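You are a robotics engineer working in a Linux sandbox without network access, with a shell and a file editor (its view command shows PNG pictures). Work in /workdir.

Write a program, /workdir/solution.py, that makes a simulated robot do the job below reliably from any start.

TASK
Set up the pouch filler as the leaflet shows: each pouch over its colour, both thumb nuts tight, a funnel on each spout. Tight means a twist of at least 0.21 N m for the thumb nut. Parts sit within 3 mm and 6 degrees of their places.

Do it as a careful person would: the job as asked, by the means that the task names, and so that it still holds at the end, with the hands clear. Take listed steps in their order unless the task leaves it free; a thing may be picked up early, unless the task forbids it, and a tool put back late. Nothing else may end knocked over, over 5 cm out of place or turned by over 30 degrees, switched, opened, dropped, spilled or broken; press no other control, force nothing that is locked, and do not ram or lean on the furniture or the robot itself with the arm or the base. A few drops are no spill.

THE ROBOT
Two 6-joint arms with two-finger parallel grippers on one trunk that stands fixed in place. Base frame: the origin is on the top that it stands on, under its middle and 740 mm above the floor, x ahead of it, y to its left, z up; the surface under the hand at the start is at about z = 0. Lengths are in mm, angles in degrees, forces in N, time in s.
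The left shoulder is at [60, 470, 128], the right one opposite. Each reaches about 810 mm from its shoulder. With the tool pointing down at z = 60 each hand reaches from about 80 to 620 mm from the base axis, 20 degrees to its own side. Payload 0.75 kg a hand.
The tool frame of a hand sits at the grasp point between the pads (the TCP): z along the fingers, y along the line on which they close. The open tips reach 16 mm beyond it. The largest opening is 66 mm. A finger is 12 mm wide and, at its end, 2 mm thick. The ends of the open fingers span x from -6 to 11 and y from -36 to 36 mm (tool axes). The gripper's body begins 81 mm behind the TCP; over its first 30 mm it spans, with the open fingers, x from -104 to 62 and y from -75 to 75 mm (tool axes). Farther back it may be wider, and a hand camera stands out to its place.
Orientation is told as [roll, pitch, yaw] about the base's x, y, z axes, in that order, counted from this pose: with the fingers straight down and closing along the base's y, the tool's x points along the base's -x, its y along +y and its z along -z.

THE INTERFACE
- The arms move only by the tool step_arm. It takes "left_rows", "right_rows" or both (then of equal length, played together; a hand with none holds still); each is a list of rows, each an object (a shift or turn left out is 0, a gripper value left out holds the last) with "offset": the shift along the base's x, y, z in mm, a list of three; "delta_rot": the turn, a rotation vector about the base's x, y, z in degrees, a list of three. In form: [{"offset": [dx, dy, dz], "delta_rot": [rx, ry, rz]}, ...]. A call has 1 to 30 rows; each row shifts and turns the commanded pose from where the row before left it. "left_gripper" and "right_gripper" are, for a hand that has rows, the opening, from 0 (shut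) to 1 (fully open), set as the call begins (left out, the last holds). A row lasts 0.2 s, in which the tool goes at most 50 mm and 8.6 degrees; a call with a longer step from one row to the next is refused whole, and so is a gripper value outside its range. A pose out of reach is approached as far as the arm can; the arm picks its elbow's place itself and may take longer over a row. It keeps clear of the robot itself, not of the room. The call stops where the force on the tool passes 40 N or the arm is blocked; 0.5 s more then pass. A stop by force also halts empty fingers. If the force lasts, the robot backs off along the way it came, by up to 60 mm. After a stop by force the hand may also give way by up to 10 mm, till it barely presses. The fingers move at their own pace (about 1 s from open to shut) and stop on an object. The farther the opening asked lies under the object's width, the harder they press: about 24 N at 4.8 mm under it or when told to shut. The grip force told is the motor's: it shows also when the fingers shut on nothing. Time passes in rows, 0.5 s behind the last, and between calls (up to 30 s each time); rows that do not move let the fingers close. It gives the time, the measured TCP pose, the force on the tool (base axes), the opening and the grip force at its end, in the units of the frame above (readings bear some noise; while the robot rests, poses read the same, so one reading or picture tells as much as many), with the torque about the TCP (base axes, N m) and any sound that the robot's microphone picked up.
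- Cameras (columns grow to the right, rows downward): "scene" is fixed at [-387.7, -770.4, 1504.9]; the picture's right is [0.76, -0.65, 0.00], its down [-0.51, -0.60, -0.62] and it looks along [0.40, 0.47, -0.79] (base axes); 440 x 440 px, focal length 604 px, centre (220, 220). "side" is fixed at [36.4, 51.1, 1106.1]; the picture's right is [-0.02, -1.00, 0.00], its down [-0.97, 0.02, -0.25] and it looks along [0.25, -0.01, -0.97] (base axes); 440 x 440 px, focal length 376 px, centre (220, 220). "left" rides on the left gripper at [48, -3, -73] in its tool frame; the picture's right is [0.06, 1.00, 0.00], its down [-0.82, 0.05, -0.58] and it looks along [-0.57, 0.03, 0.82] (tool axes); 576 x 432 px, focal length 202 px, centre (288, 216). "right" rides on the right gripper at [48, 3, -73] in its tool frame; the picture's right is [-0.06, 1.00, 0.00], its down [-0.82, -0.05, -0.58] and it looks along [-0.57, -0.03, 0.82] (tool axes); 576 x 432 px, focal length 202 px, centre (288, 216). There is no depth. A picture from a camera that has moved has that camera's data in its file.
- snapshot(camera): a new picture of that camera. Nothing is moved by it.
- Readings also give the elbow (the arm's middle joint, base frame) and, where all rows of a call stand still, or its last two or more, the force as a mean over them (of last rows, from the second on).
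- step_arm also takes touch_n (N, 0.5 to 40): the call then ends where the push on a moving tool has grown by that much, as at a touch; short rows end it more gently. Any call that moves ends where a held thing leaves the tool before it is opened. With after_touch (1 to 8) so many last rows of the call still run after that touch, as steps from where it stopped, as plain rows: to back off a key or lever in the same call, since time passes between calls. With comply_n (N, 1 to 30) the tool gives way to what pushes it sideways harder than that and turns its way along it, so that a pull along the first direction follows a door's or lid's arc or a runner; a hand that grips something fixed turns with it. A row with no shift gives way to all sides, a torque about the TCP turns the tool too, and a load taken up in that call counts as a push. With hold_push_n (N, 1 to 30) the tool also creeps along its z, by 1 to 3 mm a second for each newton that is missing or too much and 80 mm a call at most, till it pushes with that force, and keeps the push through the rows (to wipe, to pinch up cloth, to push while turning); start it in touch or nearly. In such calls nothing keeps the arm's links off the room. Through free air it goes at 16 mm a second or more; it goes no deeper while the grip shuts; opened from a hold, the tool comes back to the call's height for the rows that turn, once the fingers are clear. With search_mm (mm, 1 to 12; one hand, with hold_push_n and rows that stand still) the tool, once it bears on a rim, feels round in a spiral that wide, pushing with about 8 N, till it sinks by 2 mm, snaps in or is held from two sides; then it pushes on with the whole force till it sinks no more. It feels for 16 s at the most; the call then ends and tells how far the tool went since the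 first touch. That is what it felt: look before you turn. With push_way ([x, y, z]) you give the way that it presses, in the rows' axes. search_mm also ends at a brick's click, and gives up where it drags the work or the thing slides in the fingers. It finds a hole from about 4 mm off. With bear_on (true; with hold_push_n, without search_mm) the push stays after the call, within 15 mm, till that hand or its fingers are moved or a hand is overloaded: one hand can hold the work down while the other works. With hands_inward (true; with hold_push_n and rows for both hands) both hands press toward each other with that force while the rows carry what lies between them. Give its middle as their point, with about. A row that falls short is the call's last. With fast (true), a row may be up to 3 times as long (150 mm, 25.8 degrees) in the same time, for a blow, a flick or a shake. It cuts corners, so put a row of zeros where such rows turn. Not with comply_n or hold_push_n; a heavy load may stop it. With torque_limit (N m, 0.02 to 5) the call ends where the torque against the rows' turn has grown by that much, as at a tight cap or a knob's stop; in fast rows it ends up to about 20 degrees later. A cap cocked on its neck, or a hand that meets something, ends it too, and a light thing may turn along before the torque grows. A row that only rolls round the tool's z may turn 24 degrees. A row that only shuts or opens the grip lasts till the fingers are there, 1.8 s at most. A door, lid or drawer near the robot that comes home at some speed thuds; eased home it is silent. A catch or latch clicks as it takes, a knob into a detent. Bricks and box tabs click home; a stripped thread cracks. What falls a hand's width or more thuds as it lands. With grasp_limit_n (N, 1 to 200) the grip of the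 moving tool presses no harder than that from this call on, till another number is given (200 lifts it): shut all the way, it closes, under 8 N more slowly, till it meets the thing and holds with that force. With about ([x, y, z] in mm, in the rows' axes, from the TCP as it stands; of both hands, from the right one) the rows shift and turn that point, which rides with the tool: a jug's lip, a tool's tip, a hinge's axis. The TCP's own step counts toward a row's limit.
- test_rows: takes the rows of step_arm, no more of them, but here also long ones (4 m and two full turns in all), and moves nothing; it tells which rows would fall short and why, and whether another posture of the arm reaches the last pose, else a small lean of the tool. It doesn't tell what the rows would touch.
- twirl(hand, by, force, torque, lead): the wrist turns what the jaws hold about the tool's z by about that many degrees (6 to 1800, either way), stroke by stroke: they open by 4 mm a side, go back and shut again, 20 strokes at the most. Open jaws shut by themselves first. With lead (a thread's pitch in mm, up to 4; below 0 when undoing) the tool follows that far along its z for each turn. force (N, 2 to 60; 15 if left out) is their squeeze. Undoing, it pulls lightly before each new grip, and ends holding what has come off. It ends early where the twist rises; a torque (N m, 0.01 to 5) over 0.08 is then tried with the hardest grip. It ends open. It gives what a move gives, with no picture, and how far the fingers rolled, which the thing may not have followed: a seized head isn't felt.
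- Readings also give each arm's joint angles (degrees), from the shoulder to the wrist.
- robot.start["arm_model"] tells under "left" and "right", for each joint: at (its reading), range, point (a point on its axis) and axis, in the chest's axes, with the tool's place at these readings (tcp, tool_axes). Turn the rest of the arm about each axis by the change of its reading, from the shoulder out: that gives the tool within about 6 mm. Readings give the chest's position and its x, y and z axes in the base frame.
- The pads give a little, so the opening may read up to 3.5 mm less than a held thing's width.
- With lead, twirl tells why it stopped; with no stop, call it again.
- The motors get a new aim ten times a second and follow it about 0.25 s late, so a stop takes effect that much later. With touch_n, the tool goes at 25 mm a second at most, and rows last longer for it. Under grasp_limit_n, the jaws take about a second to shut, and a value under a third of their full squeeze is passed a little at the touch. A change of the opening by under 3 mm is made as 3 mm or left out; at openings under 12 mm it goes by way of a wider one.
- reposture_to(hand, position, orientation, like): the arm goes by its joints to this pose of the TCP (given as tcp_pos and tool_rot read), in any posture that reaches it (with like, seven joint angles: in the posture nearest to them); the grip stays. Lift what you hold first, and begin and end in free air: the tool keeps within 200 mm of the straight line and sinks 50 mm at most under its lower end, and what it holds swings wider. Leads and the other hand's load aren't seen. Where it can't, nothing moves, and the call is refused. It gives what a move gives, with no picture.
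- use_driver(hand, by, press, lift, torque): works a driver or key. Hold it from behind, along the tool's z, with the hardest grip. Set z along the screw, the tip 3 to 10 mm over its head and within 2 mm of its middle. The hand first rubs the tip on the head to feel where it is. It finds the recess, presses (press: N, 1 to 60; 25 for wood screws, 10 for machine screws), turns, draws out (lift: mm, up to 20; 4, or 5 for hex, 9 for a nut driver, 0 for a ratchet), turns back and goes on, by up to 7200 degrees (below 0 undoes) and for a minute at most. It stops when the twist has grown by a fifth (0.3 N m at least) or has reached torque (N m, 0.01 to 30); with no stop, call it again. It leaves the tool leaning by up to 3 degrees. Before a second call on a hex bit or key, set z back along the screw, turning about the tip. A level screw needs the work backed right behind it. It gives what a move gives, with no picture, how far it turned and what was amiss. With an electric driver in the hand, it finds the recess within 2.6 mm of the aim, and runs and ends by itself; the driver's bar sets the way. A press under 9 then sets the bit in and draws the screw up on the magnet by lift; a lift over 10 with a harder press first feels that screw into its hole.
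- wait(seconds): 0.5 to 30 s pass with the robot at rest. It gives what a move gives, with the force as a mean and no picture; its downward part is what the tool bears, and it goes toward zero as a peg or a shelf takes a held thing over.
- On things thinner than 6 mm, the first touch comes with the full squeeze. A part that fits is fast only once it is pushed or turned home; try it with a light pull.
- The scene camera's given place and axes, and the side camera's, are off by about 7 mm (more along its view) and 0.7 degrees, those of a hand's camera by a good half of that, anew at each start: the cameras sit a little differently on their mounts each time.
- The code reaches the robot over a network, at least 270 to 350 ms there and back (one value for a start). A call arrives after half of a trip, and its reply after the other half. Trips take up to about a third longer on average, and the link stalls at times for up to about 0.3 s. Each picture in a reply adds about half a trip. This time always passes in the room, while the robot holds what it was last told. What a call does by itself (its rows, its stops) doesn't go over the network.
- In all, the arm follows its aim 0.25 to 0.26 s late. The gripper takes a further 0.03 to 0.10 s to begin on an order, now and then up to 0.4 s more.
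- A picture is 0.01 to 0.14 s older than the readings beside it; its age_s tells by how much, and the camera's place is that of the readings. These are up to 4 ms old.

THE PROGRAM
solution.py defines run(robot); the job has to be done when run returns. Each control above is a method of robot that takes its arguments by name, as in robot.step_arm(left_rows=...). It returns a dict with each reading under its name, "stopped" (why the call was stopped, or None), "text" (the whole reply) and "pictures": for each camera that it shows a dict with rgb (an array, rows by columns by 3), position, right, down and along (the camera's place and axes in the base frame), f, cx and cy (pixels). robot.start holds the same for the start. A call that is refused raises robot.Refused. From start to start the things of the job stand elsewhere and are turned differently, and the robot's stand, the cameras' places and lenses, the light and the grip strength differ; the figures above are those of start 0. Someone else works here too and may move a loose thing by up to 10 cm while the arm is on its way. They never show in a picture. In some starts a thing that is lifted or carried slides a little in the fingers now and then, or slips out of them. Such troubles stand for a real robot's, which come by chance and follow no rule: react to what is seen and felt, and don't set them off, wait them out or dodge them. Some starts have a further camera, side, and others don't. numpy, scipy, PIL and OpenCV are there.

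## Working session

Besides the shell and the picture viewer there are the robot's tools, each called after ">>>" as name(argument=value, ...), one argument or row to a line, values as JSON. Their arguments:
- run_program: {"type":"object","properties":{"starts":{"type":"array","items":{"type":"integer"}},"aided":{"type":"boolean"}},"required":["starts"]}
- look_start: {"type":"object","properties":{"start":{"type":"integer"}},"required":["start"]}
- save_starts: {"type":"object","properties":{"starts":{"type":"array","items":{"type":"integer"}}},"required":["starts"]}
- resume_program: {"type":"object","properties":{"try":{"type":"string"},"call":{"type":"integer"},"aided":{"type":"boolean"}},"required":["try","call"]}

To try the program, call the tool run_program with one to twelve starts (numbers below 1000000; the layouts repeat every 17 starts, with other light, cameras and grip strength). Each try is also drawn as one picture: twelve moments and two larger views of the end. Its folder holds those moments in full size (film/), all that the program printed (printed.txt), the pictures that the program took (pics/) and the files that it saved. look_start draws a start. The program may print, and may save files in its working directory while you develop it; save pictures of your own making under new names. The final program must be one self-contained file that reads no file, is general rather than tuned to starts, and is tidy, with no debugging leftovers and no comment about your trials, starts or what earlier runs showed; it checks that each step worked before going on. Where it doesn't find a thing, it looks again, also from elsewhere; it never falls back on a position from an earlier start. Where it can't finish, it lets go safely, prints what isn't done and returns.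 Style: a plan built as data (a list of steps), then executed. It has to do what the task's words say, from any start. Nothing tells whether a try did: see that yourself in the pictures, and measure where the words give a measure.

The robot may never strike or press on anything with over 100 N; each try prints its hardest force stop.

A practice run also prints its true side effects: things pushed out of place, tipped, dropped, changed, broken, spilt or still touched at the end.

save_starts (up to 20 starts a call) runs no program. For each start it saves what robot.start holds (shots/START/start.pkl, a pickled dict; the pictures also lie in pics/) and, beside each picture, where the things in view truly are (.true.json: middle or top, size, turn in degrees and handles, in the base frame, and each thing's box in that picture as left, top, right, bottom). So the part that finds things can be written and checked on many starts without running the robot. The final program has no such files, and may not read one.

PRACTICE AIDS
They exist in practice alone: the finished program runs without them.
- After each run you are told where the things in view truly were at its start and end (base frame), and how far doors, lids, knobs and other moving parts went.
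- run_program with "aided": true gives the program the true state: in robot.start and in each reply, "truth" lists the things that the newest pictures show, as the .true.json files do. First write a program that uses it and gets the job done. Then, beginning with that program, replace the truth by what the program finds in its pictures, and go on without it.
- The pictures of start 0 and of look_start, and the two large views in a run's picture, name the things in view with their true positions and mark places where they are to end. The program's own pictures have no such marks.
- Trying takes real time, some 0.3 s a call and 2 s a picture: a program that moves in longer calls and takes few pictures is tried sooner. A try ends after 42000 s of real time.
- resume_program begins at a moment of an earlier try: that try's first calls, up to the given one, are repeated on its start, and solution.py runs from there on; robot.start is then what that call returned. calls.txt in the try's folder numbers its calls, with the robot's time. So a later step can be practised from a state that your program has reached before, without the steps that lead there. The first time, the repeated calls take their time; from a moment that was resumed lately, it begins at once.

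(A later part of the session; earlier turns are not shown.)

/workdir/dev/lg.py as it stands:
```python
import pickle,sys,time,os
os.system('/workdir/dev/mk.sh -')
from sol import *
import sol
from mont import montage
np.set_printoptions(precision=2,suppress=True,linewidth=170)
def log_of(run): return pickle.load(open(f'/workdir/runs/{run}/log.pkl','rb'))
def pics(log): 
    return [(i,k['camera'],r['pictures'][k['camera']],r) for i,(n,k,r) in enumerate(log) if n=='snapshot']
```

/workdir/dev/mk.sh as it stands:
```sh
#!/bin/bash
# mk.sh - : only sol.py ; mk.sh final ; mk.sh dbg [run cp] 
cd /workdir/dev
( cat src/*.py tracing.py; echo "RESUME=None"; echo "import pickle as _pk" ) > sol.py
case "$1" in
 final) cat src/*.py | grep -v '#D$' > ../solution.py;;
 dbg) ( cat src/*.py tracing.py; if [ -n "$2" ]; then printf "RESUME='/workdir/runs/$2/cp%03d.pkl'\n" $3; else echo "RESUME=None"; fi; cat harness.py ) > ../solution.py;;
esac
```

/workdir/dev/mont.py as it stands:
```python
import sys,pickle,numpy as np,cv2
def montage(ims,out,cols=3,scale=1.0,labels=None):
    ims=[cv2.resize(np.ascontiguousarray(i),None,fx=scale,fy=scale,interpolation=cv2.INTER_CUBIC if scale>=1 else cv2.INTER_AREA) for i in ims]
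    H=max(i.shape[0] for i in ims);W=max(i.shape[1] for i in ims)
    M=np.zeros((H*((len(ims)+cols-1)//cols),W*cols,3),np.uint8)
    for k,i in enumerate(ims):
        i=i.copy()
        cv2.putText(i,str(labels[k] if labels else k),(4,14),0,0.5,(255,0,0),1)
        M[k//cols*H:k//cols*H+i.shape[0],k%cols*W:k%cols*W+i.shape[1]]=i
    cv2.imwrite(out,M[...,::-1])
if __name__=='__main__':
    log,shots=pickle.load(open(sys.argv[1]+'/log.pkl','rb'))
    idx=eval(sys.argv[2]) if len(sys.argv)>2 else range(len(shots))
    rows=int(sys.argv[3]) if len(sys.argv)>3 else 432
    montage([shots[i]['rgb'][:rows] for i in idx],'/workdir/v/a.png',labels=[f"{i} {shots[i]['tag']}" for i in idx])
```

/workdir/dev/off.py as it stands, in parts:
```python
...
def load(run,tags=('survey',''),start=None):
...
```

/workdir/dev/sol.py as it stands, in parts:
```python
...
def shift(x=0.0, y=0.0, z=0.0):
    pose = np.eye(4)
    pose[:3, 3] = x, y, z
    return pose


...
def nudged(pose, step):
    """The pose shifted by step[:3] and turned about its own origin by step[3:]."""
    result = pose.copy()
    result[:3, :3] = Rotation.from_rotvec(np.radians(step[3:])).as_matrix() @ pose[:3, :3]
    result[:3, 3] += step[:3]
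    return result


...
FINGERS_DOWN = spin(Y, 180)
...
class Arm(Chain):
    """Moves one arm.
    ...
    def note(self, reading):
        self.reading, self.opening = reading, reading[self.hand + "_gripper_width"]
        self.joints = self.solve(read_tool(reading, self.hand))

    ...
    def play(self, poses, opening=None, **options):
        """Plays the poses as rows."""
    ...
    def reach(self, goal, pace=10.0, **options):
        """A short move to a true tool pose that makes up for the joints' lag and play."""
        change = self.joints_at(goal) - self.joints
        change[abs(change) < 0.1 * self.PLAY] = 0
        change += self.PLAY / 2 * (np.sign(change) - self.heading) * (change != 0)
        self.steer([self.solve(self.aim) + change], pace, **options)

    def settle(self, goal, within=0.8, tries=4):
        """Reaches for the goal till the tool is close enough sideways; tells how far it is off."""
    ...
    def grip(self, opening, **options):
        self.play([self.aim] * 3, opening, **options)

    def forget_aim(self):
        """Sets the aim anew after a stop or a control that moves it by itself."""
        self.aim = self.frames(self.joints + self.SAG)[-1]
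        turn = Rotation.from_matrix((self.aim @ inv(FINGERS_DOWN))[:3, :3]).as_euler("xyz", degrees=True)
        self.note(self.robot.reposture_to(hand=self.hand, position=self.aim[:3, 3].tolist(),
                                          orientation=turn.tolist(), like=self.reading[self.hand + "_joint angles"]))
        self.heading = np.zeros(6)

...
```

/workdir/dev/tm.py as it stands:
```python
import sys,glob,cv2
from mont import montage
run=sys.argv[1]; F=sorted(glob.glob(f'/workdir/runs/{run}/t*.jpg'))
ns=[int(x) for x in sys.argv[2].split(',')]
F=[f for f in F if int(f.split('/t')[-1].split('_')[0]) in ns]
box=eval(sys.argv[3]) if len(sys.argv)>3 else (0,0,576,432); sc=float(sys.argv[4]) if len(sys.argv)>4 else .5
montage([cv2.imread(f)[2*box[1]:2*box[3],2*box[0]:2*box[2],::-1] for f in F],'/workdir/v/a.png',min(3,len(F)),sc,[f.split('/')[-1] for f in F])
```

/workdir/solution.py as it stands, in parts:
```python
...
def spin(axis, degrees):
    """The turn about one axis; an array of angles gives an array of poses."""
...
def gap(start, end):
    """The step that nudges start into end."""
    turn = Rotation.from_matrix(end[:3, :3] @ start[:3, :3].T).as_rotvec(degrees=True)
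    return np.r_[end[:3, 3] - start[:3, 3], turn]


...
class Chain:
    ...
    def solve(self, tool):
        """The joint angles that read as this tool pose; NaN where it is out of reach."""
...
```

```bash
cd /workdir/dev; cat > exp6.py <<'E'
def run(robot):
    class R: pass
    r0=R(); r0.start=_pk.load(open('/workdir/runs/014_start0/log.pkl','rb'))[0][2]
    arm=Arm(r0,'left'); arm.robot=robot; arm.note(robot.start); arm.forget_aim()
    def say(tag):
        r=arm.reading
        t=[x for x in r.get('truth',[]) if 'nut' in x['name'] and x['centre'][2]>100]
        print(tag,'q6 %.1f aim %.1f'%(arm.joints[5],arm.solve(arm.aim)[5]),r['left_tcp_pos'],r['left_force'],r['left_wrist_torque'],r['left_gripper_width'],r['stopped'],r.get('heard'),[(x['yaw'],x['foot_top_z'][0]) for x in t],[k for k in r if 'mean' in k and 'left' in k and tag=='x'])
    def roll(deg,pace,**o):
        n=int(abs(deg)/pace)+1; P=[arm.aim@spin(Z,deg*k/n) for k in range(1,n+1)]
        arm.play(P+P[-1:]*2,**o)
    try:
        for s in range(8):
            arm.grip(46)
            room=160+arm.joints[5]*arm.signs[5]
            roll(-45*int(room/45),23); say('back')
            arm.grip(0,grasp_limit_n=200); arm.grip(0); say('shut')
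            n=int((160-arm.joints[5]*arm.signs[5])/10)
            P=[arm.aim@spin(Z,10*k) for k in range(1,min(n,30)+1)]
            arm.aim0=arm.aim
            steps=[gap(a,b).tolist() for a,b in zip([arm.aim]+P,P)]
            arm.note(robot.step_arm(left_rows=[{'offset':s[:3],'delta_rot':s[3:]} for s in steps],torque_limit=0.15)); arm.aim=P[-1]; say('turn')
            if arm.reading['stopped']: arm.forget_aim(); say('x'); break
    except Trouble as e: print(e)
    for i in range(22):
        roll(2,3); say(i)
        if arm.reading.get('heard') or arm.reading['left_wrist_torque'][2]>1.1: break
    print(arm.reading['text'][:700])
E
(cat src/*.py; echo "import pickle as _pk"; cat exp6.py) > ../solution.py
```

```text
(no output)
```

>>> resume_program(
  try="014_start0",
  call=392,
  aided=true,
)

```text
start 0: the program ran to its end; ended at 860 s after 44 calls; force stops 0; side effects: pf nut0 is still touched; picture: runs/016_start0/film.png
truly, at the start (base frame, mm): filling stand middle [368.0, 49.0, 71.0], turned -89.0 degrees; pouch rack middle [294.0, 376.0, 20.0], turned -96.0 degrees; blue bridge middle [245.0, 27.0, 5.0], turned -89.0 degrees; empty kale pouch middle [123.0, 65.0, 60.0], turned 15.0 degrees; small funnel middle [459.0, 458.0, 28.0], turned 87.0 degrees; empty kale pouch middle [454.0, -312.0, 60.0], turned -89.0 degrees; small funnel middle [671.0, 289.0, 28.0], turned -48.0 degrees; empty carrot pouch middle [150.0, -306.0, 60.0], turned 144.0 degrees; small funnel middle [146.0, 266.0, 28.0], turned -176.0 degrees; empty carrot pouch middle [335.0, -225.0, 60.0], turned -176.0 degrees; small funnel middle [618.0, 440.0, 28.0], turned -162.0 degrees; thumb nut middle [171.0, 170.0, 10.0], turned -46.0 degrees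; thumb nut middle [477.0, 207.0, 10.0], turned 76.0 degrees; leaflet middle [611.0, 10.0, 133.0], turned -90.0 degrees; funnel holder middle [448.0, 345.0, 7.0], turned -90.0 degrees; pusher middle [398.0, -405.0, 39.0], turned -90.0 degrees
truly, at the end (base frame, mm): filling stand middle [367.0, 49.0, 71.0], turned -88.0 degrees; pouch rack middle [368.0, 49.0, 28.0], turned -88.0 degrees; blue bridge middle [367.0, 48.0, 124.0], turned 92.0 degrees; empty kale pouch middle [364.0, 133.0, 72.0], turned -178.0 degrees; small funnel middle [459.0, 458.0, 28.0], turned 87.0 degrees; empty kale pouch middle [367.0, 77.0, 72.0], turned 1.0 degrees; small funnel middle [671.0, 289.0, 28.0], turned -48.0 degrees; empty carrot pouch middle [369.0, -37.0, 72.0], turned -180.0 degrees; small funnel middle [146.0, 266.0, 28.0], turned -176.0 degrees; empty carrot pouch middle [371.0, 19.0, 72.0], turned -171.0 degrees; small funnel middle [618.0, 440.0, 28.0], turned -162.0 degrees; thumb nut middle [363.0, 199.0, 139.0], turned -152.0 degrees; thumb nut middle [221.0, -83.0, 10.0], turned 31.0 degrees; funnel holder middle [448.0, 345.0, 7.0], turned -90.0 degrees; auger middle [288.0, -410.0, 49.0], turned -90.0 degrees; pusher middle [398.0, -405.0, 39.0], turned -90.0 degrees
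129.0)] []
7 q6 -134.5 aim -137.6 [369.2, 194.2, 146.5] [0.6, -0.3, 0.3] [0.07, -0.08, 0.39] 28.1 None None [(-150.0, 129.0)] []
8 q6 -136.9 aim -139.6 [369.8, 194.3, 146.4] [0.4, -1.0, 0.1] [0.01, -0.07, 0.41] 28.6 None None [(-151.0, 129.0)] []
9 q6 -138.6 aim -141.6 [370.1, 194.3, 146.4] [1.8, -0.9, -0.1] [0.09, -0.08, 0.39] 28.8 None None [(-151.0, 129.0)] []
10 q6 -140.6 aim -143.6 [370.4, 194.2, 146.5] [2.5, -2.5, -0.5] [0.03, -0.07, 0.4] 28.8 None None [(-151.0, 129.0)] []
11 q6 -142.8 aim -145.6 [370.9, 194.1, 146.5] [2.3, -2.5, -0.7] [0.08, -0.07, 0.39] 29.0 None None [(-152.0, 129.0)] []
12 q6 -144.7 aim -147.6 [371.1, 194.0, 146.3] [4.2, -3.8, 0.2] [0.08, -0.01, 0.42] 29.2 None None [(-152.0, 129.0)] []
13 q6 -147.1 aim -149.6 [371.6, 193.8, 146.3] [5.0, -4.7, -0.4] [0.04, 0.05, 0.36] 29.2 None None [(-152.0, 129.0)] []
14 q6 -150.2 aim -151.6 [372.4, 193.1, 146.4] [7.0, -6.8, 0.1] [0.04, -0.06, 0.2] 29.0 None None [(-152.0, 129.0)] []
15 q6 -151.5 aim -153.6 [372.6, 193.0, 146.4] [5.3, -5.0, -0.3] [0.02, -0.14, 0.31] 29.0 None None [(-152.0, 129.0)] []
16 q6 -153.7 aim -155.6 [372.6, 192.5, 146.6] [8.7, -7.3, -0.6] [0.0, -0.07, 0.26] 28.6 None None [(-152.0, 129.0)] []
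17 q6 -155.8 aim -157.6 [372.9, 192.0, 146.6] [9.3, -6.8, 0.6] [-0.04, -0.07, 0.26] 28.1 None None [(-153.0, 129.0)] []
18 q6 -158.3 aim -159.6 [372.9, 191.4, 146.5] [7.7, -7.7, -0.4] [0.01, -0.06, 0.21] 27.7 None None [(-152.0, 129.0)] []
19 q6 -160.0 aim -161.6 [372.7, 191.2, 146.6] [8.8, -7.9, 0.2] [0.02, -0.08, 0.2] 27.5 None None [(-152.0, 129.0)] []
20 q6 -161.9 aim -163.6 [372.7, 191.0, 146.6] [7.8, -7.8, -1.0] [-0.05, -0.18, 0.27] 27.3 None None [(-152.0, 129.0)] []
21 q6 -163.3 aim -165.6 [372.7, 190.7, 146.8] [7.8, -7.1, -1.3] [-0.08, -0.15, 0.3] 27.1 None None [(-152.0, 129.0)] []
time: 860.0
left_tcp_pos: [372.7, 190.7, 146.8]
left_tool_rot: [-6.7, 3.4, 149.5]
left_force: [7.8, -7.1, -1.3]
left_mean force: [8.27, -7.84, -1.22]
left_wrist_torque: [-0.08, -0.15, 0.3]
left_gripper_width: 27.1
left_finger_force: 24.1
left_joint angles: [45.3, 11.9, 0.0, 90.5, -7.6, 76.1, -163.3]
left_elbow: [144.1, 385.2, 408.8]
right_tcp_pos: [326.1, -401.9, 306.1]
right_tool_rot: [0.0, -0.7, -0.4]
right_force: [0.6, -0.1, -0.4]
right_mean force: [-0.07, -0.39, -0.09]
right_wrist_torque: [0.0, -0.01, -0.01]
right_gripper_width: 27.1
right_finger_force: 0.1
right_joint angles: [14.5, -14.7, 0.0, 90.8, -0.2, 103.3, 14.8]
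right_elbow: [42.2, -475.0, 432.9]
left joints allow a turn about th
```

```bash
cd /workdir/runs; cat $(ls -d 0* | tail -1)/printed.txt | cut -c1-220 | head -50
```

```text
back q6 132.6 aim 132.8 [368.6, 194.8, 147.7] [-1.5, 2.4, 0.3] [-0.06, -0.06, 0.03] 46.4 None None [(-113.0, 133.0)] []
shut q6 132.6 aim 132.8 [368.6, 194.8, 147.8] [-1.1, 0.6, -0.3] [-0.06, -0.04, -0.02] 27.7 None None [(-113.0, 133.0)] []
turn q6 -156.9 aim -157.2 [367.9, 194.3, 147.2] [-2.1, 1.0, 0.7] [0.11, -0.1, 0.03] 27.7 None None [(-43.0, 132.0)] []
back q6 157.6 aim 157.8 [368.3, 194.6, 147.3] [0.3, -0.3, 0.2] [0.06, 0.09, 0.02] 45.8 None None [(-43.0, 132.0)] []
shut q6 157.6 aim 157.8 [368.4, 194.8, 147.3] [-0.5, 1.1, -0.1] [-0.05, -0.05, 0.02] 27.7 None None [(-43.0, 132.0)] []
turn q6 -142.3 aim -142.2 [367.8, 194.1, 146.7] [-1.3, -0.7, 0.3] [0.13, -0.14, 0.05] 27.7 None None [(17.0, 131.0)] []
back q6 127.2 aim 127.8 [368.1, 194.7, 146.9] [-0.9, 1.2, 0.3] [-0.03, -0.05, -0.01] 45.8 None None [(17.0, 131.0)] []
shut q6 127.7 aim 127.8 [368.8, 194.9, 146.6] [0.2, 0.2, -0.5] [-0.09, -0.1, 0.0] 27.7 None None [(17.0, 131.0)] []
turn q6 -152.2 aim -152.2 [368.2, 194.5, 146.2] [0.5, -0.2, 0.1] [0.12, -0.16, 0.03] 27.7 None None [(96.0, 130.0)] []
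back q6 117.4 aim 117.8 [368.3, 194.8, 146.3] [1.2, -1.0, 0.3] [0.05, 0.03, -0.01] 45.8 None None [(96.0, 130.0)] []
shut q6 117.4 aim 117.8 [368.8, 194.7, 146.4] [0.9, -1.9, 0.4] [0.08, 0.12, 0.04] 27.7 None None [(96.0, 130.0)] []
turn q6 -121.6 aim -152.2 [368.3, 194.1, 146.2] [0.0, 0.4, -0.6] [-0.09, 0.0, -0.26] 27.9 stopped in row 26 (left hand): the torque grew by the amount asked; the commanded pose is now the measured one None [(-145.0, 129.
x q6 -121.4 aim -121.6 [368.3, 194.1, 146.2] [0.5, -0.6, 2.4] [0.12, 0.11, -0.03] 27.7 None None [(-144.0, 129.0)] []
0 q6 -122.1 aim -123.6 [368.3, 194.1, 146.2] [-1.2, 1.8, 0.5] [-0.06, -0.11, 0.15] 27.7 None None [(-144.0, 129.0)] []
1 q6 -123.7 aim -125.6 [368.5, 194.2, 146.3] [-2.0, 0.9, 0.2] [0.09, -0.04, 0.27] 27.7 None None [(-145.0, 129.0)] []
2 q6 -125.2 aim -127.6 [368.6, 194.3, 146.3] [-1.5, 0.8, -0.4] [0.02, -0.05, 0.29] 27.9 None None [(-145.0, 129.0)] []
3 q6 -127.1 aim -129.6 [368.7, 194.3, 146.3] [-1.2, 0.1, -0.2] [0.12, -0.04, 0.32] 27.9 None None [(-146.0, 129.0)] []
4 q6 -129.0 aim -131.6 [368.7, 194.2, 146.5] [-1.6, 0.2, -0.1] [0.11, -0.04, 0.4] 27.9 None None [(-147.0, 129.0)] []
5 q6 -131.0 aim -133.6 [368.9, 194.2, 146.5] [-1.8, 1.9, -0.7] [-0.1, -0.05, 0.35] 28.1 None None [(-149.0, 129.0)] []
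6 q6 -132.8 aim -135.6 [368.9, 194.2, 146.5] [-0.2, -0.2, -0.8] [0.09, -0.1, 0.44] 28.1 None None [(-150.0, 129.0)] []
7 q6 -134.5 aim -137.6 [369.2, 194.2, 146.5] [0.6, -0.3, 0.3] [0.07, -0.08, 0.39] 28.1 None None [(-150.0, 129.0)] []
8 q6 -136.9 aim -139.6 [369.8, 194.3, 146.4] [0.4, -1.0, 0.1] [0.01, -0.07, 0.41] 28.6 None None [(-151.0, 129.0)] []
9 q6 -138.6 aim -141.6 [370.1, 194.3, 146.4] [1.8, -0.9, -0.1] [0.09, -0.08, 0.39] 28.8 None None [(-151.0, 129.0)] []
10 q6 -140.6 aim -143.6 [370.4, 194.2, 146.5] [2.5, -2.5, -0.5] [0.03, -0.07, 0.4] 28.8 None None [(-151.0, 129.0)] []
11 q6 -142.8 aim -145.6 [370.9, 194.1, 146.5] [2.3, -2.5, -0.7] [0.08, -0.07, 0.39] 29.0 None None [(-152.0, 129.0)] []
12 q6 -144.7 aim -147.6 [371.1, 194.0, 146.3] [4.2, -3.8, 0.2] [0.08, -0.01, 0.42] 29.2 None None [(-152.0, 129.0)] []
13 q6 -147.1 aim -149.6 [371.6, 193.8, 146.3] [5.0, -4.7, -0.4] [0.04, 0.05, 0.36] 29.2 None None [(-152.0, 129.0)] []
14 q6 -150.2 aim -151.6 [372.4, 193.1, 146.4] [7.0, -6.8, 0.1] [0.04, -0.06, 0.2] 29.0 None None [(-152.0, 129.0)] []
15 q6 -151.5 aim -153.6 [372.6, 193.0, 146.4] [5.3, -5.0, -0.3] [0.02, -0.14, 0.31] 29.0 None None [(-152.0, 129.0)] []
16 q6 -153.7 aim -155.6 [372.6, 192.5, 146.6] [8.7, -7.3, -0.6] [0.0, -0.07, 0.26] 28.6 None None [(-152.0, 129.0)] []
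17 q6 -155.8 aim -157.6 [372.9, 192.0, 146.6] [9.3, -6.8, 0.6] [-0.04, -0.07, 0.26] 28.1 None None [(-153.0, 129.0)] []
18 q6 -158.3 aim -159.6 [372.9, 191.4, 146.5] [7.7, -7.7, -0.4] [0.01, -0.06, 0.21] 27.7 None None [(-152.0, 129.0)] []
19 q6 -160.0 aim -161.6 [372.7, 191.2, 146.6] [8.8, -7.9, 0.2] [0.02, -0.08, 0.2] 27.5 None None [(-152.0, 129.0)] []
20 q6 -161.9 aim -163.6 [372.7, 191.0, 146.6] [7.8, -7.8, -1.0] [-0.05, -0.18, 0.27] 27.3 None None [(-152.0, 129.0)] []
21 q6 -163.3 aim -165.6 [372.7, 190.7, 146.8] [7.8, -7.1, -1.3] [-0.08, -0.15, 0.3] 27.1 None None [(-152.0, 129.0)] []
time: 860.0
left_tcp_pos: [372.7, 190.7, 146.8]
left_tool_rot: [-6.7, 3.4, 149.5]
left_force: [7.8, -7.1, -1.3]
left_mean force: [8.27, -7.84, -1.22]
left_wrist_torque: [-0.08, -0.15, 0.3]
left_gripper_width: 27.1
left_finger_force: 24.1
left_joint angles: [45.3, 11.9, 0.0, 90.5, -7.6, 76.1, -163.3]
left_elbow: [144.1, 385.2, 408.8]
right_tcp_pos: [326.1, -401.9, 306.1]
right_tool_rot: [0.0, -0.7, -0.4]
right_force: [0.6, -0.1, -0.4]
right_mean force: [-0.07, -0.39, -0.09]
right_wrist_torque: [0.0, -0.01, -0.01]
```

```bash
cd /workdir/dev; python3 tm.py 014_start0 197,240,280,319,263,302 "(150,40,430,320)" 0.9
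```

```text
(no output)
```

View /workdir/v/a.png

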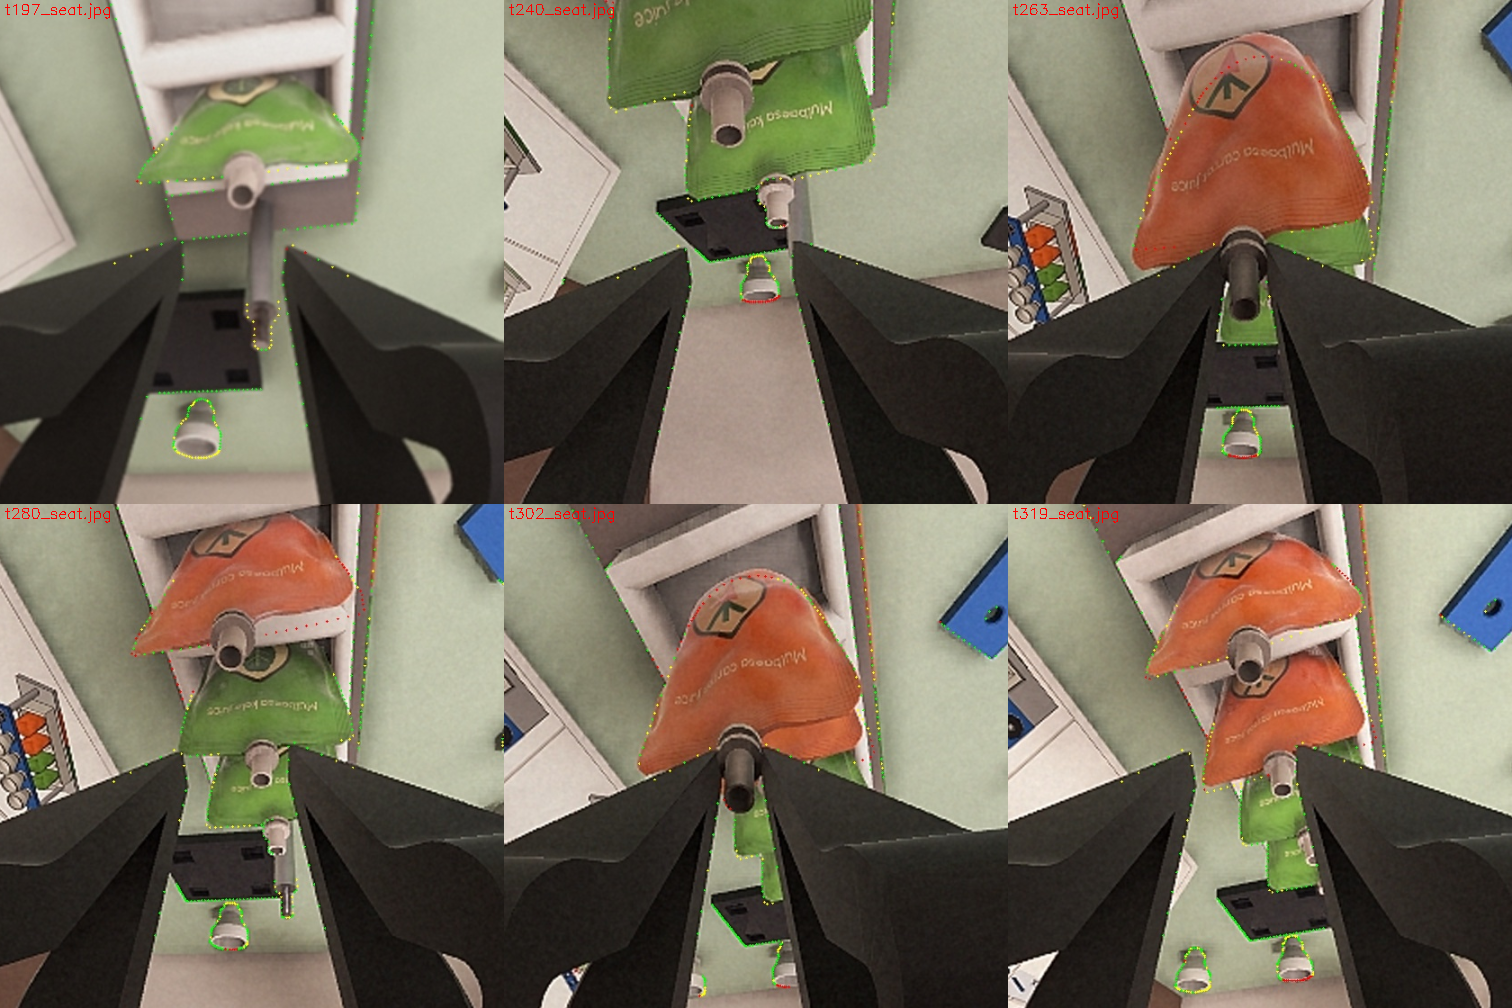

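```bash
cd /workdir/dev; cat > aims.py <<'E'
from lg import *
def aims(run):
    L=log_of(run); out=[]
    class R: start=L[0][2]
    A={h:Arm(R,h) for h in('left','right')}
    for i,(n,k,r) in enumerate(L):
        if not isinstance(r,dict) or n in('start','snapshot'): continue
        h=k.get('hand') or ('left' if 'left_rows' in k else 'right'); a=A[h]
        q0=a.joints.copy(); a0=a.solve(a.aim)
        if n=='reposture_to':
            p=shift(*k['position']); p[:3,:3]=Rotation.from_euler('xyz',k['orientation'],degrees=True).as_matrix(); a.aim=p@FINGERS_DOWN
        elif n=='step_arm':
            for row in k[h+'_rows']: a.aim=nudged(a.aim,np.r_[row['offset'],row['delta_rot']])
        a.note(r); out.append((i,h,n,a0,q0,a.solve(a.aim),a.joints.copy(),r,k))
    return out
if __name__=='__main__':
    O=aims(sys.argv[1])
    for i,h,n,a0,q0,a1,q1,r,k in O:
        if any(int(x.split('-')[0])<=i<=int(x.split('-')[1]) for x in sys.argv[2:]): print(i,h[0],'da',(a1-a0)[:5].round(2),'dq',(q1-q0)[:5].round(2),'defl',(a1-q1)[:5].round(2))
E
python3 aims.py 014_start0 377-389 482-494 257-272
```

```text
257 r da [ 14.77  17.33 -27.66   6.6    8.2 ] dq [ 14.88  17.78 -28.47   6.03   8.61] defl [-0.03 -0.84  0.3   0.47 -0.65]
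258 r da [ 3.17 11.66 -0.06 -6.48 -5.99] dq [ 2.95 11.48  0.25 -5.94 -6.08] defl [ 0.19 -0.65 -0.01 -0.07 -0.57]
259 r da [ 0.04 -1.65  0.74  0.31 -0.42] dq [ 0.13 -0.19  0.76  0.14 -0.62] defl [ 0.11 -2.12 -0.04  0.1  -0.38]
260 r da [-0.39 -0.27 -0.83 -0.33  0.5 ] dq [-0.03 -0.26 -1.03 -0.11  0.79] defl [-0.25 -2.12  0.16 -0.12 -0.67]
262 r da [ 2.55  2.69  2.25 -5.49 -1.  ] dq [ 2.1   1.45  1.8  -5.47 -0.88] defl [ 0.2  -0.89  0.62 -0.15 -0.8 ]
264 r da [ 0.2  -1.77  2.41 -0.1  -1.74] dq [ 0.25  0.07  2.07 -0.24 -1.58] defl [ 0.14 -2.72  0.96 -0.   -0.95]
265 r da [-0.48  0.   -1.1   0.56  0.56] dq [-0.18 -0.44  0.1   0.57 -0.05] defl [-0.15 -2.29 -0.24 -0.01 -0.35]
266 r da [ 0.    1.6  -0.8  -0.51  0.31] dq [-0.03 -0.09 -0.43 -0.14 -0.01] defl [-0.12 -0.61 -0.61 -0.38 -0.03]
267 r da [ 0.33  0.48 -0.37 -0.12  0.32] dq [ 0.09  0.51 -0.76 -0.51  0.52] defl [ 0.13 -0.63 -0.22  0.01 -0.23]
268 r da [-0.35  0.    0.79  0.64 -0.5 ] dq [ 0.    0.27 -0.12  0.65  0.11] defl [-0.22 -0.9   0.69 -0.   -0.84]
269 r da [-0.05 -1.69  1.82 -0.5  -1.42] dq [-0.24 -0.34  2.34 -0.   -1.79] defl [-0.03 -2.26  0.17 -0.5  -0.47]
270 r da [ 0.49 -0.38  1.32 -0.23 -1.24] dq [ 0.23 -0.39  1.16 -0.47 -1.02] defl [ 0.22 -2.25  0.34 -0.26 -0.69]
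271 r da [-0.34 -0.15  1.87  0.51 -1.77] dq [ 0.08 -0.23  2.08 -0.07 -1.88] defl [-0.2  -2.17  0.12  0.33 -0.57]
272 r da [-0.12 -0.    1.38  0.36 -1.39] dq [-0.03 -0.09  1.29  0.19 -1.34] defl [-0.29 -2.08  0.2   0.5  -0.62]
377 l da [ -8.23  11.56 -13.1    6.05  -1.71] dq [ -8.5   10.34 -12.95   5.76  -1.53] defl [-0.08 -0.28 -0.64 -0.   -0.27]
378 l da [ 0.37  0.    0.51 -0.38 -0.12] dq [-0.02  0.05 -0.03  0.02 -0.34] defl [ 0.3  -0.33 -0.11 -0.4  -0.06]
380 l da [-0.65  0.24  4.77 -0.33 -5.53] dq [-0.35  0.34  4.66 -0.48 -5.38] defl [ 0.01 -0.43  0.01 -0.24 -0.21]
381 l da [ 0.53 -1.52  0.42  0.44  0.  ] dq [ 0.29 -0.1   0.35  0.18  0.16] defl [ 0.24 -1.84  0.08  0.02 -0.37]
383 l da [-0.69  1.45  0.92  0.13 -1.71] dq [-0.11 -0.07  1.2   0.18 -1.95] defl [-0.34 -0.33 -0.21 -0.03 -0.14]
384 l da [-0.09  0.    0.    0.03  0.67] dq [-0.12  0.06  0.03 -0.    0.43] defl [-0.3  -0.38 -0.23 -0.01  0.1 ]
385 l da [ 0.34 -0.   -0.46  0.03 -0.36] dq [-0.03  0.23 -0.57  0.05  0.24] defl [ 0.06 -0.61 -0.12 -0.03 -0.49]
386 l da [ 0.07 -1.38  0.91  0.   -0.3 ] dq [ 0.09 -0.22  0.53  0.12 -0.35] defl [ 0.04 -1.76  0.26 -0.15 -0.45]
387 l da [-0.    0.    0.   -0.39  0.35] dq [-0.02 -0.02  0.01 -0.04  0.1 ] defl [ 0.06 -1.74  0.25 -0.51 -0.2 ]
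388 l da [-0.    1.43  0.72 -0.11 -1.26] dq [ 0.08 -0.03  0.79 -0.51 -1.16] defl [-0.02 -0.28  0.18 -0.1  -0.3 ]
389 l da [-0.38  0.38  0.44  0.66 -0.44] dq [-0.02  0.42  0.06  0.39 -0.11] defl [-0.38 -0.32  0.57  0.17 -0.62]
482 r da [-12.86  14.95 -22.98  -6.8    9.77] dq [-12.82  14.97 -22.88  -6.51   9.74] defl [-0.36 -0.23 -0.58  0.23 -0.12]
483 r da [-0.21 -0.    0.57  0.61 -0.57] dq [-0.2   0.02  0.06  0.38 -0.28] defl [-0.38 -0.26 -0.08  0.46 -0.42]
485 r da [-0.   -1.37  5.48  0.04 -5.01] dq [-0.06  0.12  5.43  0.32 -4.93] defl [-0.32 -1.75 -0.03  0.19 -0.51]
486 r da [ 0.43  1.57 -1.48 -0.39  0.69] dq [ 0.29 -0.1  -0.54 -0.45  0.08] defl [-0.18 -0.07 -0.97  0.25  0.1 ]
488 r da [-0.46 -1.34  2.21  0.32 -1.73] dq [-0.03  0.12  0.67 -0.03 -0.69] defl [-0.61 -1.53  0.58  0.6  -0.94]
489 r da [-0.07  1.56  0.06  0.29 -0.27] dq [-0.33  0.39  0.47  0.6  -0.79] defl [-0.35 -0.36  0.16  0.29 -0.42]
490 r da [ 0.56  0.   -0.82 -0.56  0.81] dq [ 0.27  0.01 -0.14 -0.47  0.61] defl [-0.07 -0.37 -0.52  0.2  -0.22]
491 r da [-0.    0.   -0.28  0.41 -0.4 ] dq [ 0.04  0.15 -0.48  0.29  0.12] defl [-0.11 -0.52 -0.31  0.32 -0.74]
492 r da [-0.35 -1.39  0.6  -0.38 -0.22] dq [-0.31 -0.19  0.51 -0.42 -0.68] defl [-0.16 -1.72 -0.22  0.37 -0.27]
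493 r da [ 0.55  0.    0.61  0.55 -0.48] dq [ 0.38 -0.13  0.39  0.45 -0.32] defl [ 0.02 -1.59  0.    0.47 -0.43]
494 r da [-0.43  1.38  0.85 -0.4  -0.81] dq [ 0.14 -0.19  0.34 -0.14 -0.4 ] defl [-0.55 -0.02  0.51  0.21 -0.84]
```

```bash
cd /workdir/dev; cat > exp7.py <<'E'
def run(robot):
    class R: pass
    r0=R(); r0.start=_pk.load(open('/workdir/runs/014_start0/log.pkl','rb'))[0][2]
    arm=Arm(r0,'right'); arm.robot=robot; arm.note(robot.start); arm.forget_aim()
    def nut(): return [x for x in arm.reading['truth'] if 'nut' in x['name'] and x['centre'][1]<0][0]
    def say(tag):
        r=arm.reading; t=nut()
        print(tag,r['right_tcp_pos'],r['right_force'],np.round(np.subtract(t['centre'],(371,-101,0))[:2]),t['foot_top_z'][0],t['tilt'],{k:v for k,v in r.items() if not k.startswith(("left", "right", "chest", "text", "truth", "pictures")) and v is not None})
    home=arm.tool; off=np.subtract(nut()['centre'],(371,-101,154))
    home=shift(*-off)@home
    for i,o in enumerate([(0,0),(2,0),(0,-3),(-3,3),(0,5),(1,1)]):
        arm.settle(shift(*o)@home,1,3); say('over %s'%(o,))
        arm.note(robot.step_arm(right_rows=[{'offset':[0,0,0]}]*3,hold_push_n=6,search_mm=6,push_way=[0,0,-1])); say('  search')
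        if i==0: print(arm.reading['text'][-600:])
        arm.forget_aim(); say('  relaxed')
        p=arm.tool; out=[]
        for d in (5,-5):
            arm.reach(shift(y=d)@p); out.append(gap(p,arm.tool)[:3].round(1))
        arm.reach(p); print('   wiggle',*out)
        arm.reach(shift(z=10)@p)
E
(cat src/*.py; echo "import pickle as _pk"; cat exp7.py) > ../solution.py
```

```text
(no output)
```

>>> resume_program(
  try="014_start0",
  call=487,
  aided=true,
)

```text
start 0: the program ran to its end; ended at 1089 s after 53 calls; force stops 0; side effects: pf nut1 is still touched; picture: runs/017_start0/film.png
truly, at the start (base frame, mm): filling stand middle [368.0, 49.0, 71.0], turned -89.0 degrees; pouch rack middle [294.0, 376.0, 20.0], turned -96.0 degrees; blue bridge middle [245.0, 27.0, 5.0], turned -89.0 degrees; empty kale pouch middle [123.0, 65.0, 60.0], turned 15.0 degrees; small funnel middle [459.0, 458.0, 28.0], turned 87.0 degrees; empty kale pouch middle [454.0, -312.0, 60.0], turned -89.0 degrees; small funnel middle [671.0, 289.0, 28.0], turned -48.0 degrees; empty carrot pouch middle [150.0, -306.0, 60.0], turned 144.0 degrees; small funnel middle [146.0, 266.0, 28.0], turned -176.0 degrees; empty carrot pouch middle [335.0, -225.0, 60.0], turned -176.0 degrees; small funnel middle [618.0, 440.0, 28.0], turned -162.0 degrees; thumb nut middle [171.0, 170.0, 10.0], turned -46.0 degrees; thumb nut middle [477.0, 207.0, 10.0], turned 76.0 degrees; leaflet middle [611.0, 10.0, 133.0], turned -90.0 degrees; funnel holder middle [448.0, 345.0, 7.0], turned -90.0 degrees; pusher middle [398.0, -405.0, 39.0], turned -90.0 degrees
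truly, at the end (base frame, mm): filling stand middle [367.0, 48.0, 71.0], turned -89.0 degrees; pouch rack middle [369.0, 48.0, 28.0], turned -89.0 degrees; blue bridge middle [368.0, 47.0, 124.0], turned 91.0 degrees; empty kale pouch middle [366.0, 132.0, 72.0], turned -178.0 degrees; small funnel middle [459.0, 458.0, 28.0], turned 87.0 degrees; empty kale pouch middle [368.0, 76.0, 72.0], turned 1.0 degrees; small funnel middle [671.0, 289.0, 28.0], turned -48.0 degrees; empty carrot pouch middle [369.0, -38.0, 72.0], turned 180.0 degrees; small funnel middle [146.0, 266.0, 28.0], turned -176.0 degrees; empty carrot pouch middle [372.0, 18.0, 72.0], turned -172.0 degrees; small funnel middle [618.0, 440.0, 28.0], turned -162.0 degrees; thumb nut middle [365.0, 198.0, 142.0], turned -114.0 degrees; thumb nut middle [371.0, -102.0, 152.0], turned 1.0 degrees; leaflet middle [611.0, 10.0, 133.0], turned -90.0 degrees; pusher middle [398.0, -405.0, 39.0], turned -90.0 degrees; funnel holder middle [448.0, 345.0, 7.0], turned -90.0 degrees
] [0.1, 1.2, -1.5] [-1. -3.] 148.0 1 {'time': 1001.5}
  search [370.8, -100.0, 157.3] [0.1, 0.9, 5.7] [ 0. -1.] 136.0 0 {'stopped': 'stopped in row 3 (right hand): it sank and bears again, or is held from two sides; the commanded pose is now the measured one', 'time': 1011.1, 'the right tool went since the first touch': [0.3, 0.8, -3.1], 'stopped in row 3 (right hand)': 'it sank and bears again, or is held from two sides; the commanded pose is now the measured one'}
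  relaxed [370.8, -100.0, 157.3] [-0.8, -1.0, 0.3] [ 0. -1.] 136.0 0 {'time': 1012.1}
   wiggle [ 0.1  0.1 -0.2] [ 0.1 -0.1 -0.3]
over (-3, 3) [366.6, -96.4, 168.2] [-0.8, -1.7, -0.5] [-4.  3.] 148.0 1 {'time': 1021.9}
  search [370.7, -100.3, 156.8] [2.2, 1.0, 6.4] [ 0. -1.] 136.0 0 {'stopped': 'stopped in row 3 (right hand): it sank and bears again, or is held from two sides; the commanded pose is now the measured one', 'time': 1036.3, 'the right tool went since the first touch': [3.9, -3.8, -4.7], 'stopped in row 3 (right hand)': 'it sank and bears again, or is held from two sides; the commanded pose is now the measured one'}
  relaxed [370.7, -100.3, 156.8] [0.1, -0.7, -0.4] [ 0. -1.] 136.0 0 {'time': 1037.3}
   wiggle [ 0.1  0.1 -0.2] [ 0.1 -0.1 -0.2]
over (0, 5) [370.5, -93.7, 168.8] [1.6, 1.6, -0.2] [0. 6.] 149.0 1 {'time': 1047.2}
  search [370.1, -99.8, 156.4] [0.8, 0.6, 6.0] [ 0. -1.] 136.0 0 {'stopped': 'stopped in row 3 (right hand): it sank and bears again, or is held from two sides; the commanded pose is now the measured one', 'time': 1059.3, 'the right tool went since the first touch': [0.4, -5.7, -4.8], 'stopped in row 3 (right hand)': 'it sank and bears again, or is held from two sides; the commanded pose is now the measured one'}
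  relaxed [370.1, -99.9, 156.5] [-0.4, -0.2, 0.3] [ 0. -1.] 136.0 0 {'time': 1060.3}
   wiggle [ 0.1  0.2 -0.2] [ 0.1  0.  -0.4]
over (1, 1) [370.7, -97.3, 169.7] [2.8, 3.6, 0.7] [0. 2.] 150.0 1 {'time': 1070.0}
  search [370.4, -100.1, 155.7] [0.5, 1.5, 6.0] [ 0. -1.] 136.0 0 {'stopped': 'stopped in row 3 (right hand): it sank and bears again, or is held from two sides; the commanded pose is now the measured one', 'time': 1081.7, 'the right tool went since the first touch': [-0.9, -1.2, -3.8], 'stopped in row 3 (right hand)': 'it sank and bears again, or is held from two sides; the commanded pose is now the measured one'}
  relaxed [370.3, -100.1, 155.7] [-0.4, -0.2, 0.3] [ 0. -1.] 136.0 0 {'time': 1082.7}
   wiggle [ 0.1  0.2 -0.2] [ 0.1  0.  -0.2]
```

```bash
cd /workdir/runs; cat $(ls -d 0* | tail -1)/printed.txt | cut -c1-330 | head -60
```

```text
over (0, 0) [370.5, -99.3, 168.7] [2.2, 2.2, -0.8] [0. 0.] 144.0 0 {'time': 944.6}
  search [370.8, -99.9, 159.6] [-3.3, -4.1, 2.8] [1. 0.] 136.0 0 {'time': 963.0, 'the right tool went since the first touch': [0.2, -0.1, -1.7]}
, 14.7]
left_elbow: [40.9, 475.0, 433.0]
right_tcp_pos: [370.8, -99.9, 159.6]
right_tool_rot: [-2.2, 0.0, 158.5]
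right_force: [-3.3, -4.1, 2.8]
right_mean force: [0.08, 0.9, 6.37]
right_wrist_torque: [0.16, -0.14, 0.03]
right_gripper_width: 27.9
right_finger_force: 23.8
right_joint angles: [49.7, 24.0, 0.0, 69.5, 0.7, 84.3, -108.9]
right_elbow: [173.9, -335.2, 378.0]
right joints allow a turn about the tool's z of: [280.0, -60.0]
the right tool went since the first touch: [0.2, -0.1, -1.7]
chest position: [-0.2, 0.2, 128.1]
chest axes: [[1.0, 0.0, 0.0001], [0.0, 1.0, 0.0], [-0.0001, 0.0, 1.0]]
  relaxed [370.8, -99.9, 159.7] [-0.9, -0.2, -1.5] [1. 0.] 136.0 0 {'time': 964.0}
   wiggle [ 0.2  0.2 -0.2] [-0.  -0.1 -0.3]
over (2, 0) [372.3, -99.3, 169.5] [-0.8, -1.4, -0.6] [2. 0.] 147.0 1 {'time': 973.8}
  search [370.8, -99.7, 157.8] [8.7, 8.5, 0.9] [1. 0.] 136.0 0 {'time': 992.0, 'the right tool went since the first touch': [-0.2, -0.1, -1.3]}
  relaxed [370.8, -99.8, 157.8] [-0.3, 1.3, -0.6] [1. 0.] 136.0 0 {'time': 993.0}
   wiggle [ 0.1  0.2 -0.2] [ 0.1 -0.  -0.2]
over (0, -3) [369.3, -102.7, 169.6] [0.1, 1.2, -1.5] [-1. -3.] 148.0 1 {'time': 1001.5}
  search [370.8, -100.0, 157.3] [0.1, 0.9, 5.7] [ 0. -1.] 136.0 0 {'stopped': 'stopped in row 3 (right hand): it sank and bears again, or is held from two sides; the commanded pose is now the measured one', 'time': 1011.1, 'the right tool went since the first touch': [0.3, 0.8, -3.1], 'stopped in row 3 (right hand)': 'it sank an
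  relaxed [370.8, -100.0, 157.3] [-0.8, -1.0, 0.3] [ 0. -1.] 136.0 0 {'time': 1012.1}
   wiggle [ 0.1  0.1 -0.2] [ 0.1 -0.1 -0.3]
over (-3, 3) [366.6, -96.4, 168.2] [-0.8, -1.7, -0.5] [-4.  3.] 148.0 1 {'time': 1021.9}
  search [370.7, -100.3, 156.8] [2.2, 1.0, 6.4] [ 0. -1.] 136.0 0 {'stopped': 'stopped in row 3 (right hand): it sank and bears again, or is held from two sides; the commanded pose is now the measured one', 'time': 1036.3, 'the right tool went since the first touch': [3.9, -3.8, -4.7], 'stopped in row 3 (right hand)': 'it sank a
  relaxed [370.7, -100.3, 156.8] [0.1, -0.7, -0.4] [ 0. -1.] 136.0 0 {'time': 1037.3}
   wiggle [ 0.1  0.1 -0.2] [ 0.1 -0.1 -0.2]
over (0, 5) [370.5, -93.7, 168.8] [1.6, 1.6, -0.2] [0. 6.] 149.0 1 {'time': 1047.2}
  search [370.1, -99.8, 156.4] [0.8, 0.6, 6.0] [ 0. -1.] 136.0 0 {'stopped': 'stopped in row 3 (right hand): it sank and bears again, or is held from two sides; the commanded pose is now the measured one', 'time': 1059.3, 'the right tool went since the first touch': [0.4, -5.7, -4.8], 'stopped in row 3 (right hand)': 'it sank an
  relaxed [370.1, -99.9, 156.5] [-0.4, -0.2, 0.3] [ 0. -1.] 136.0 0 {'time': 1060.3}
   wiggle [ 0.1  0.2 -0.2] [ 0.1  0.  -0.4]
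over (1, 1) [370.7, -97.3, 169.7] [2.8, 3.6, 0.7] [0. 2.] 150.0 1 {'time': 1070.0}
  search [370.4, -100.1, 155.7] [0.5, 1.5, 6.0] [ 0. -1.] 136.0 0 {'stopped': 'stopped in row 3 (right hand): it sank and bears again, or is held from two sides; the commanded pose is now the measured one', 'time': 1081.7, 'the right tool went since the first touch': [-0.9, -1.2, -3.8], 'stopped in row 3 (right hand)': 'it sank 
  relaxed [370.3, -100.1, 155.7] [-0.4, -0.2, 0.3] [ 0. -1.] 136.0 0 {'time': 1082.7}
   wiggle [ 0.1  0.2 -0.2] [ 0.1  0.  -0.2]
```

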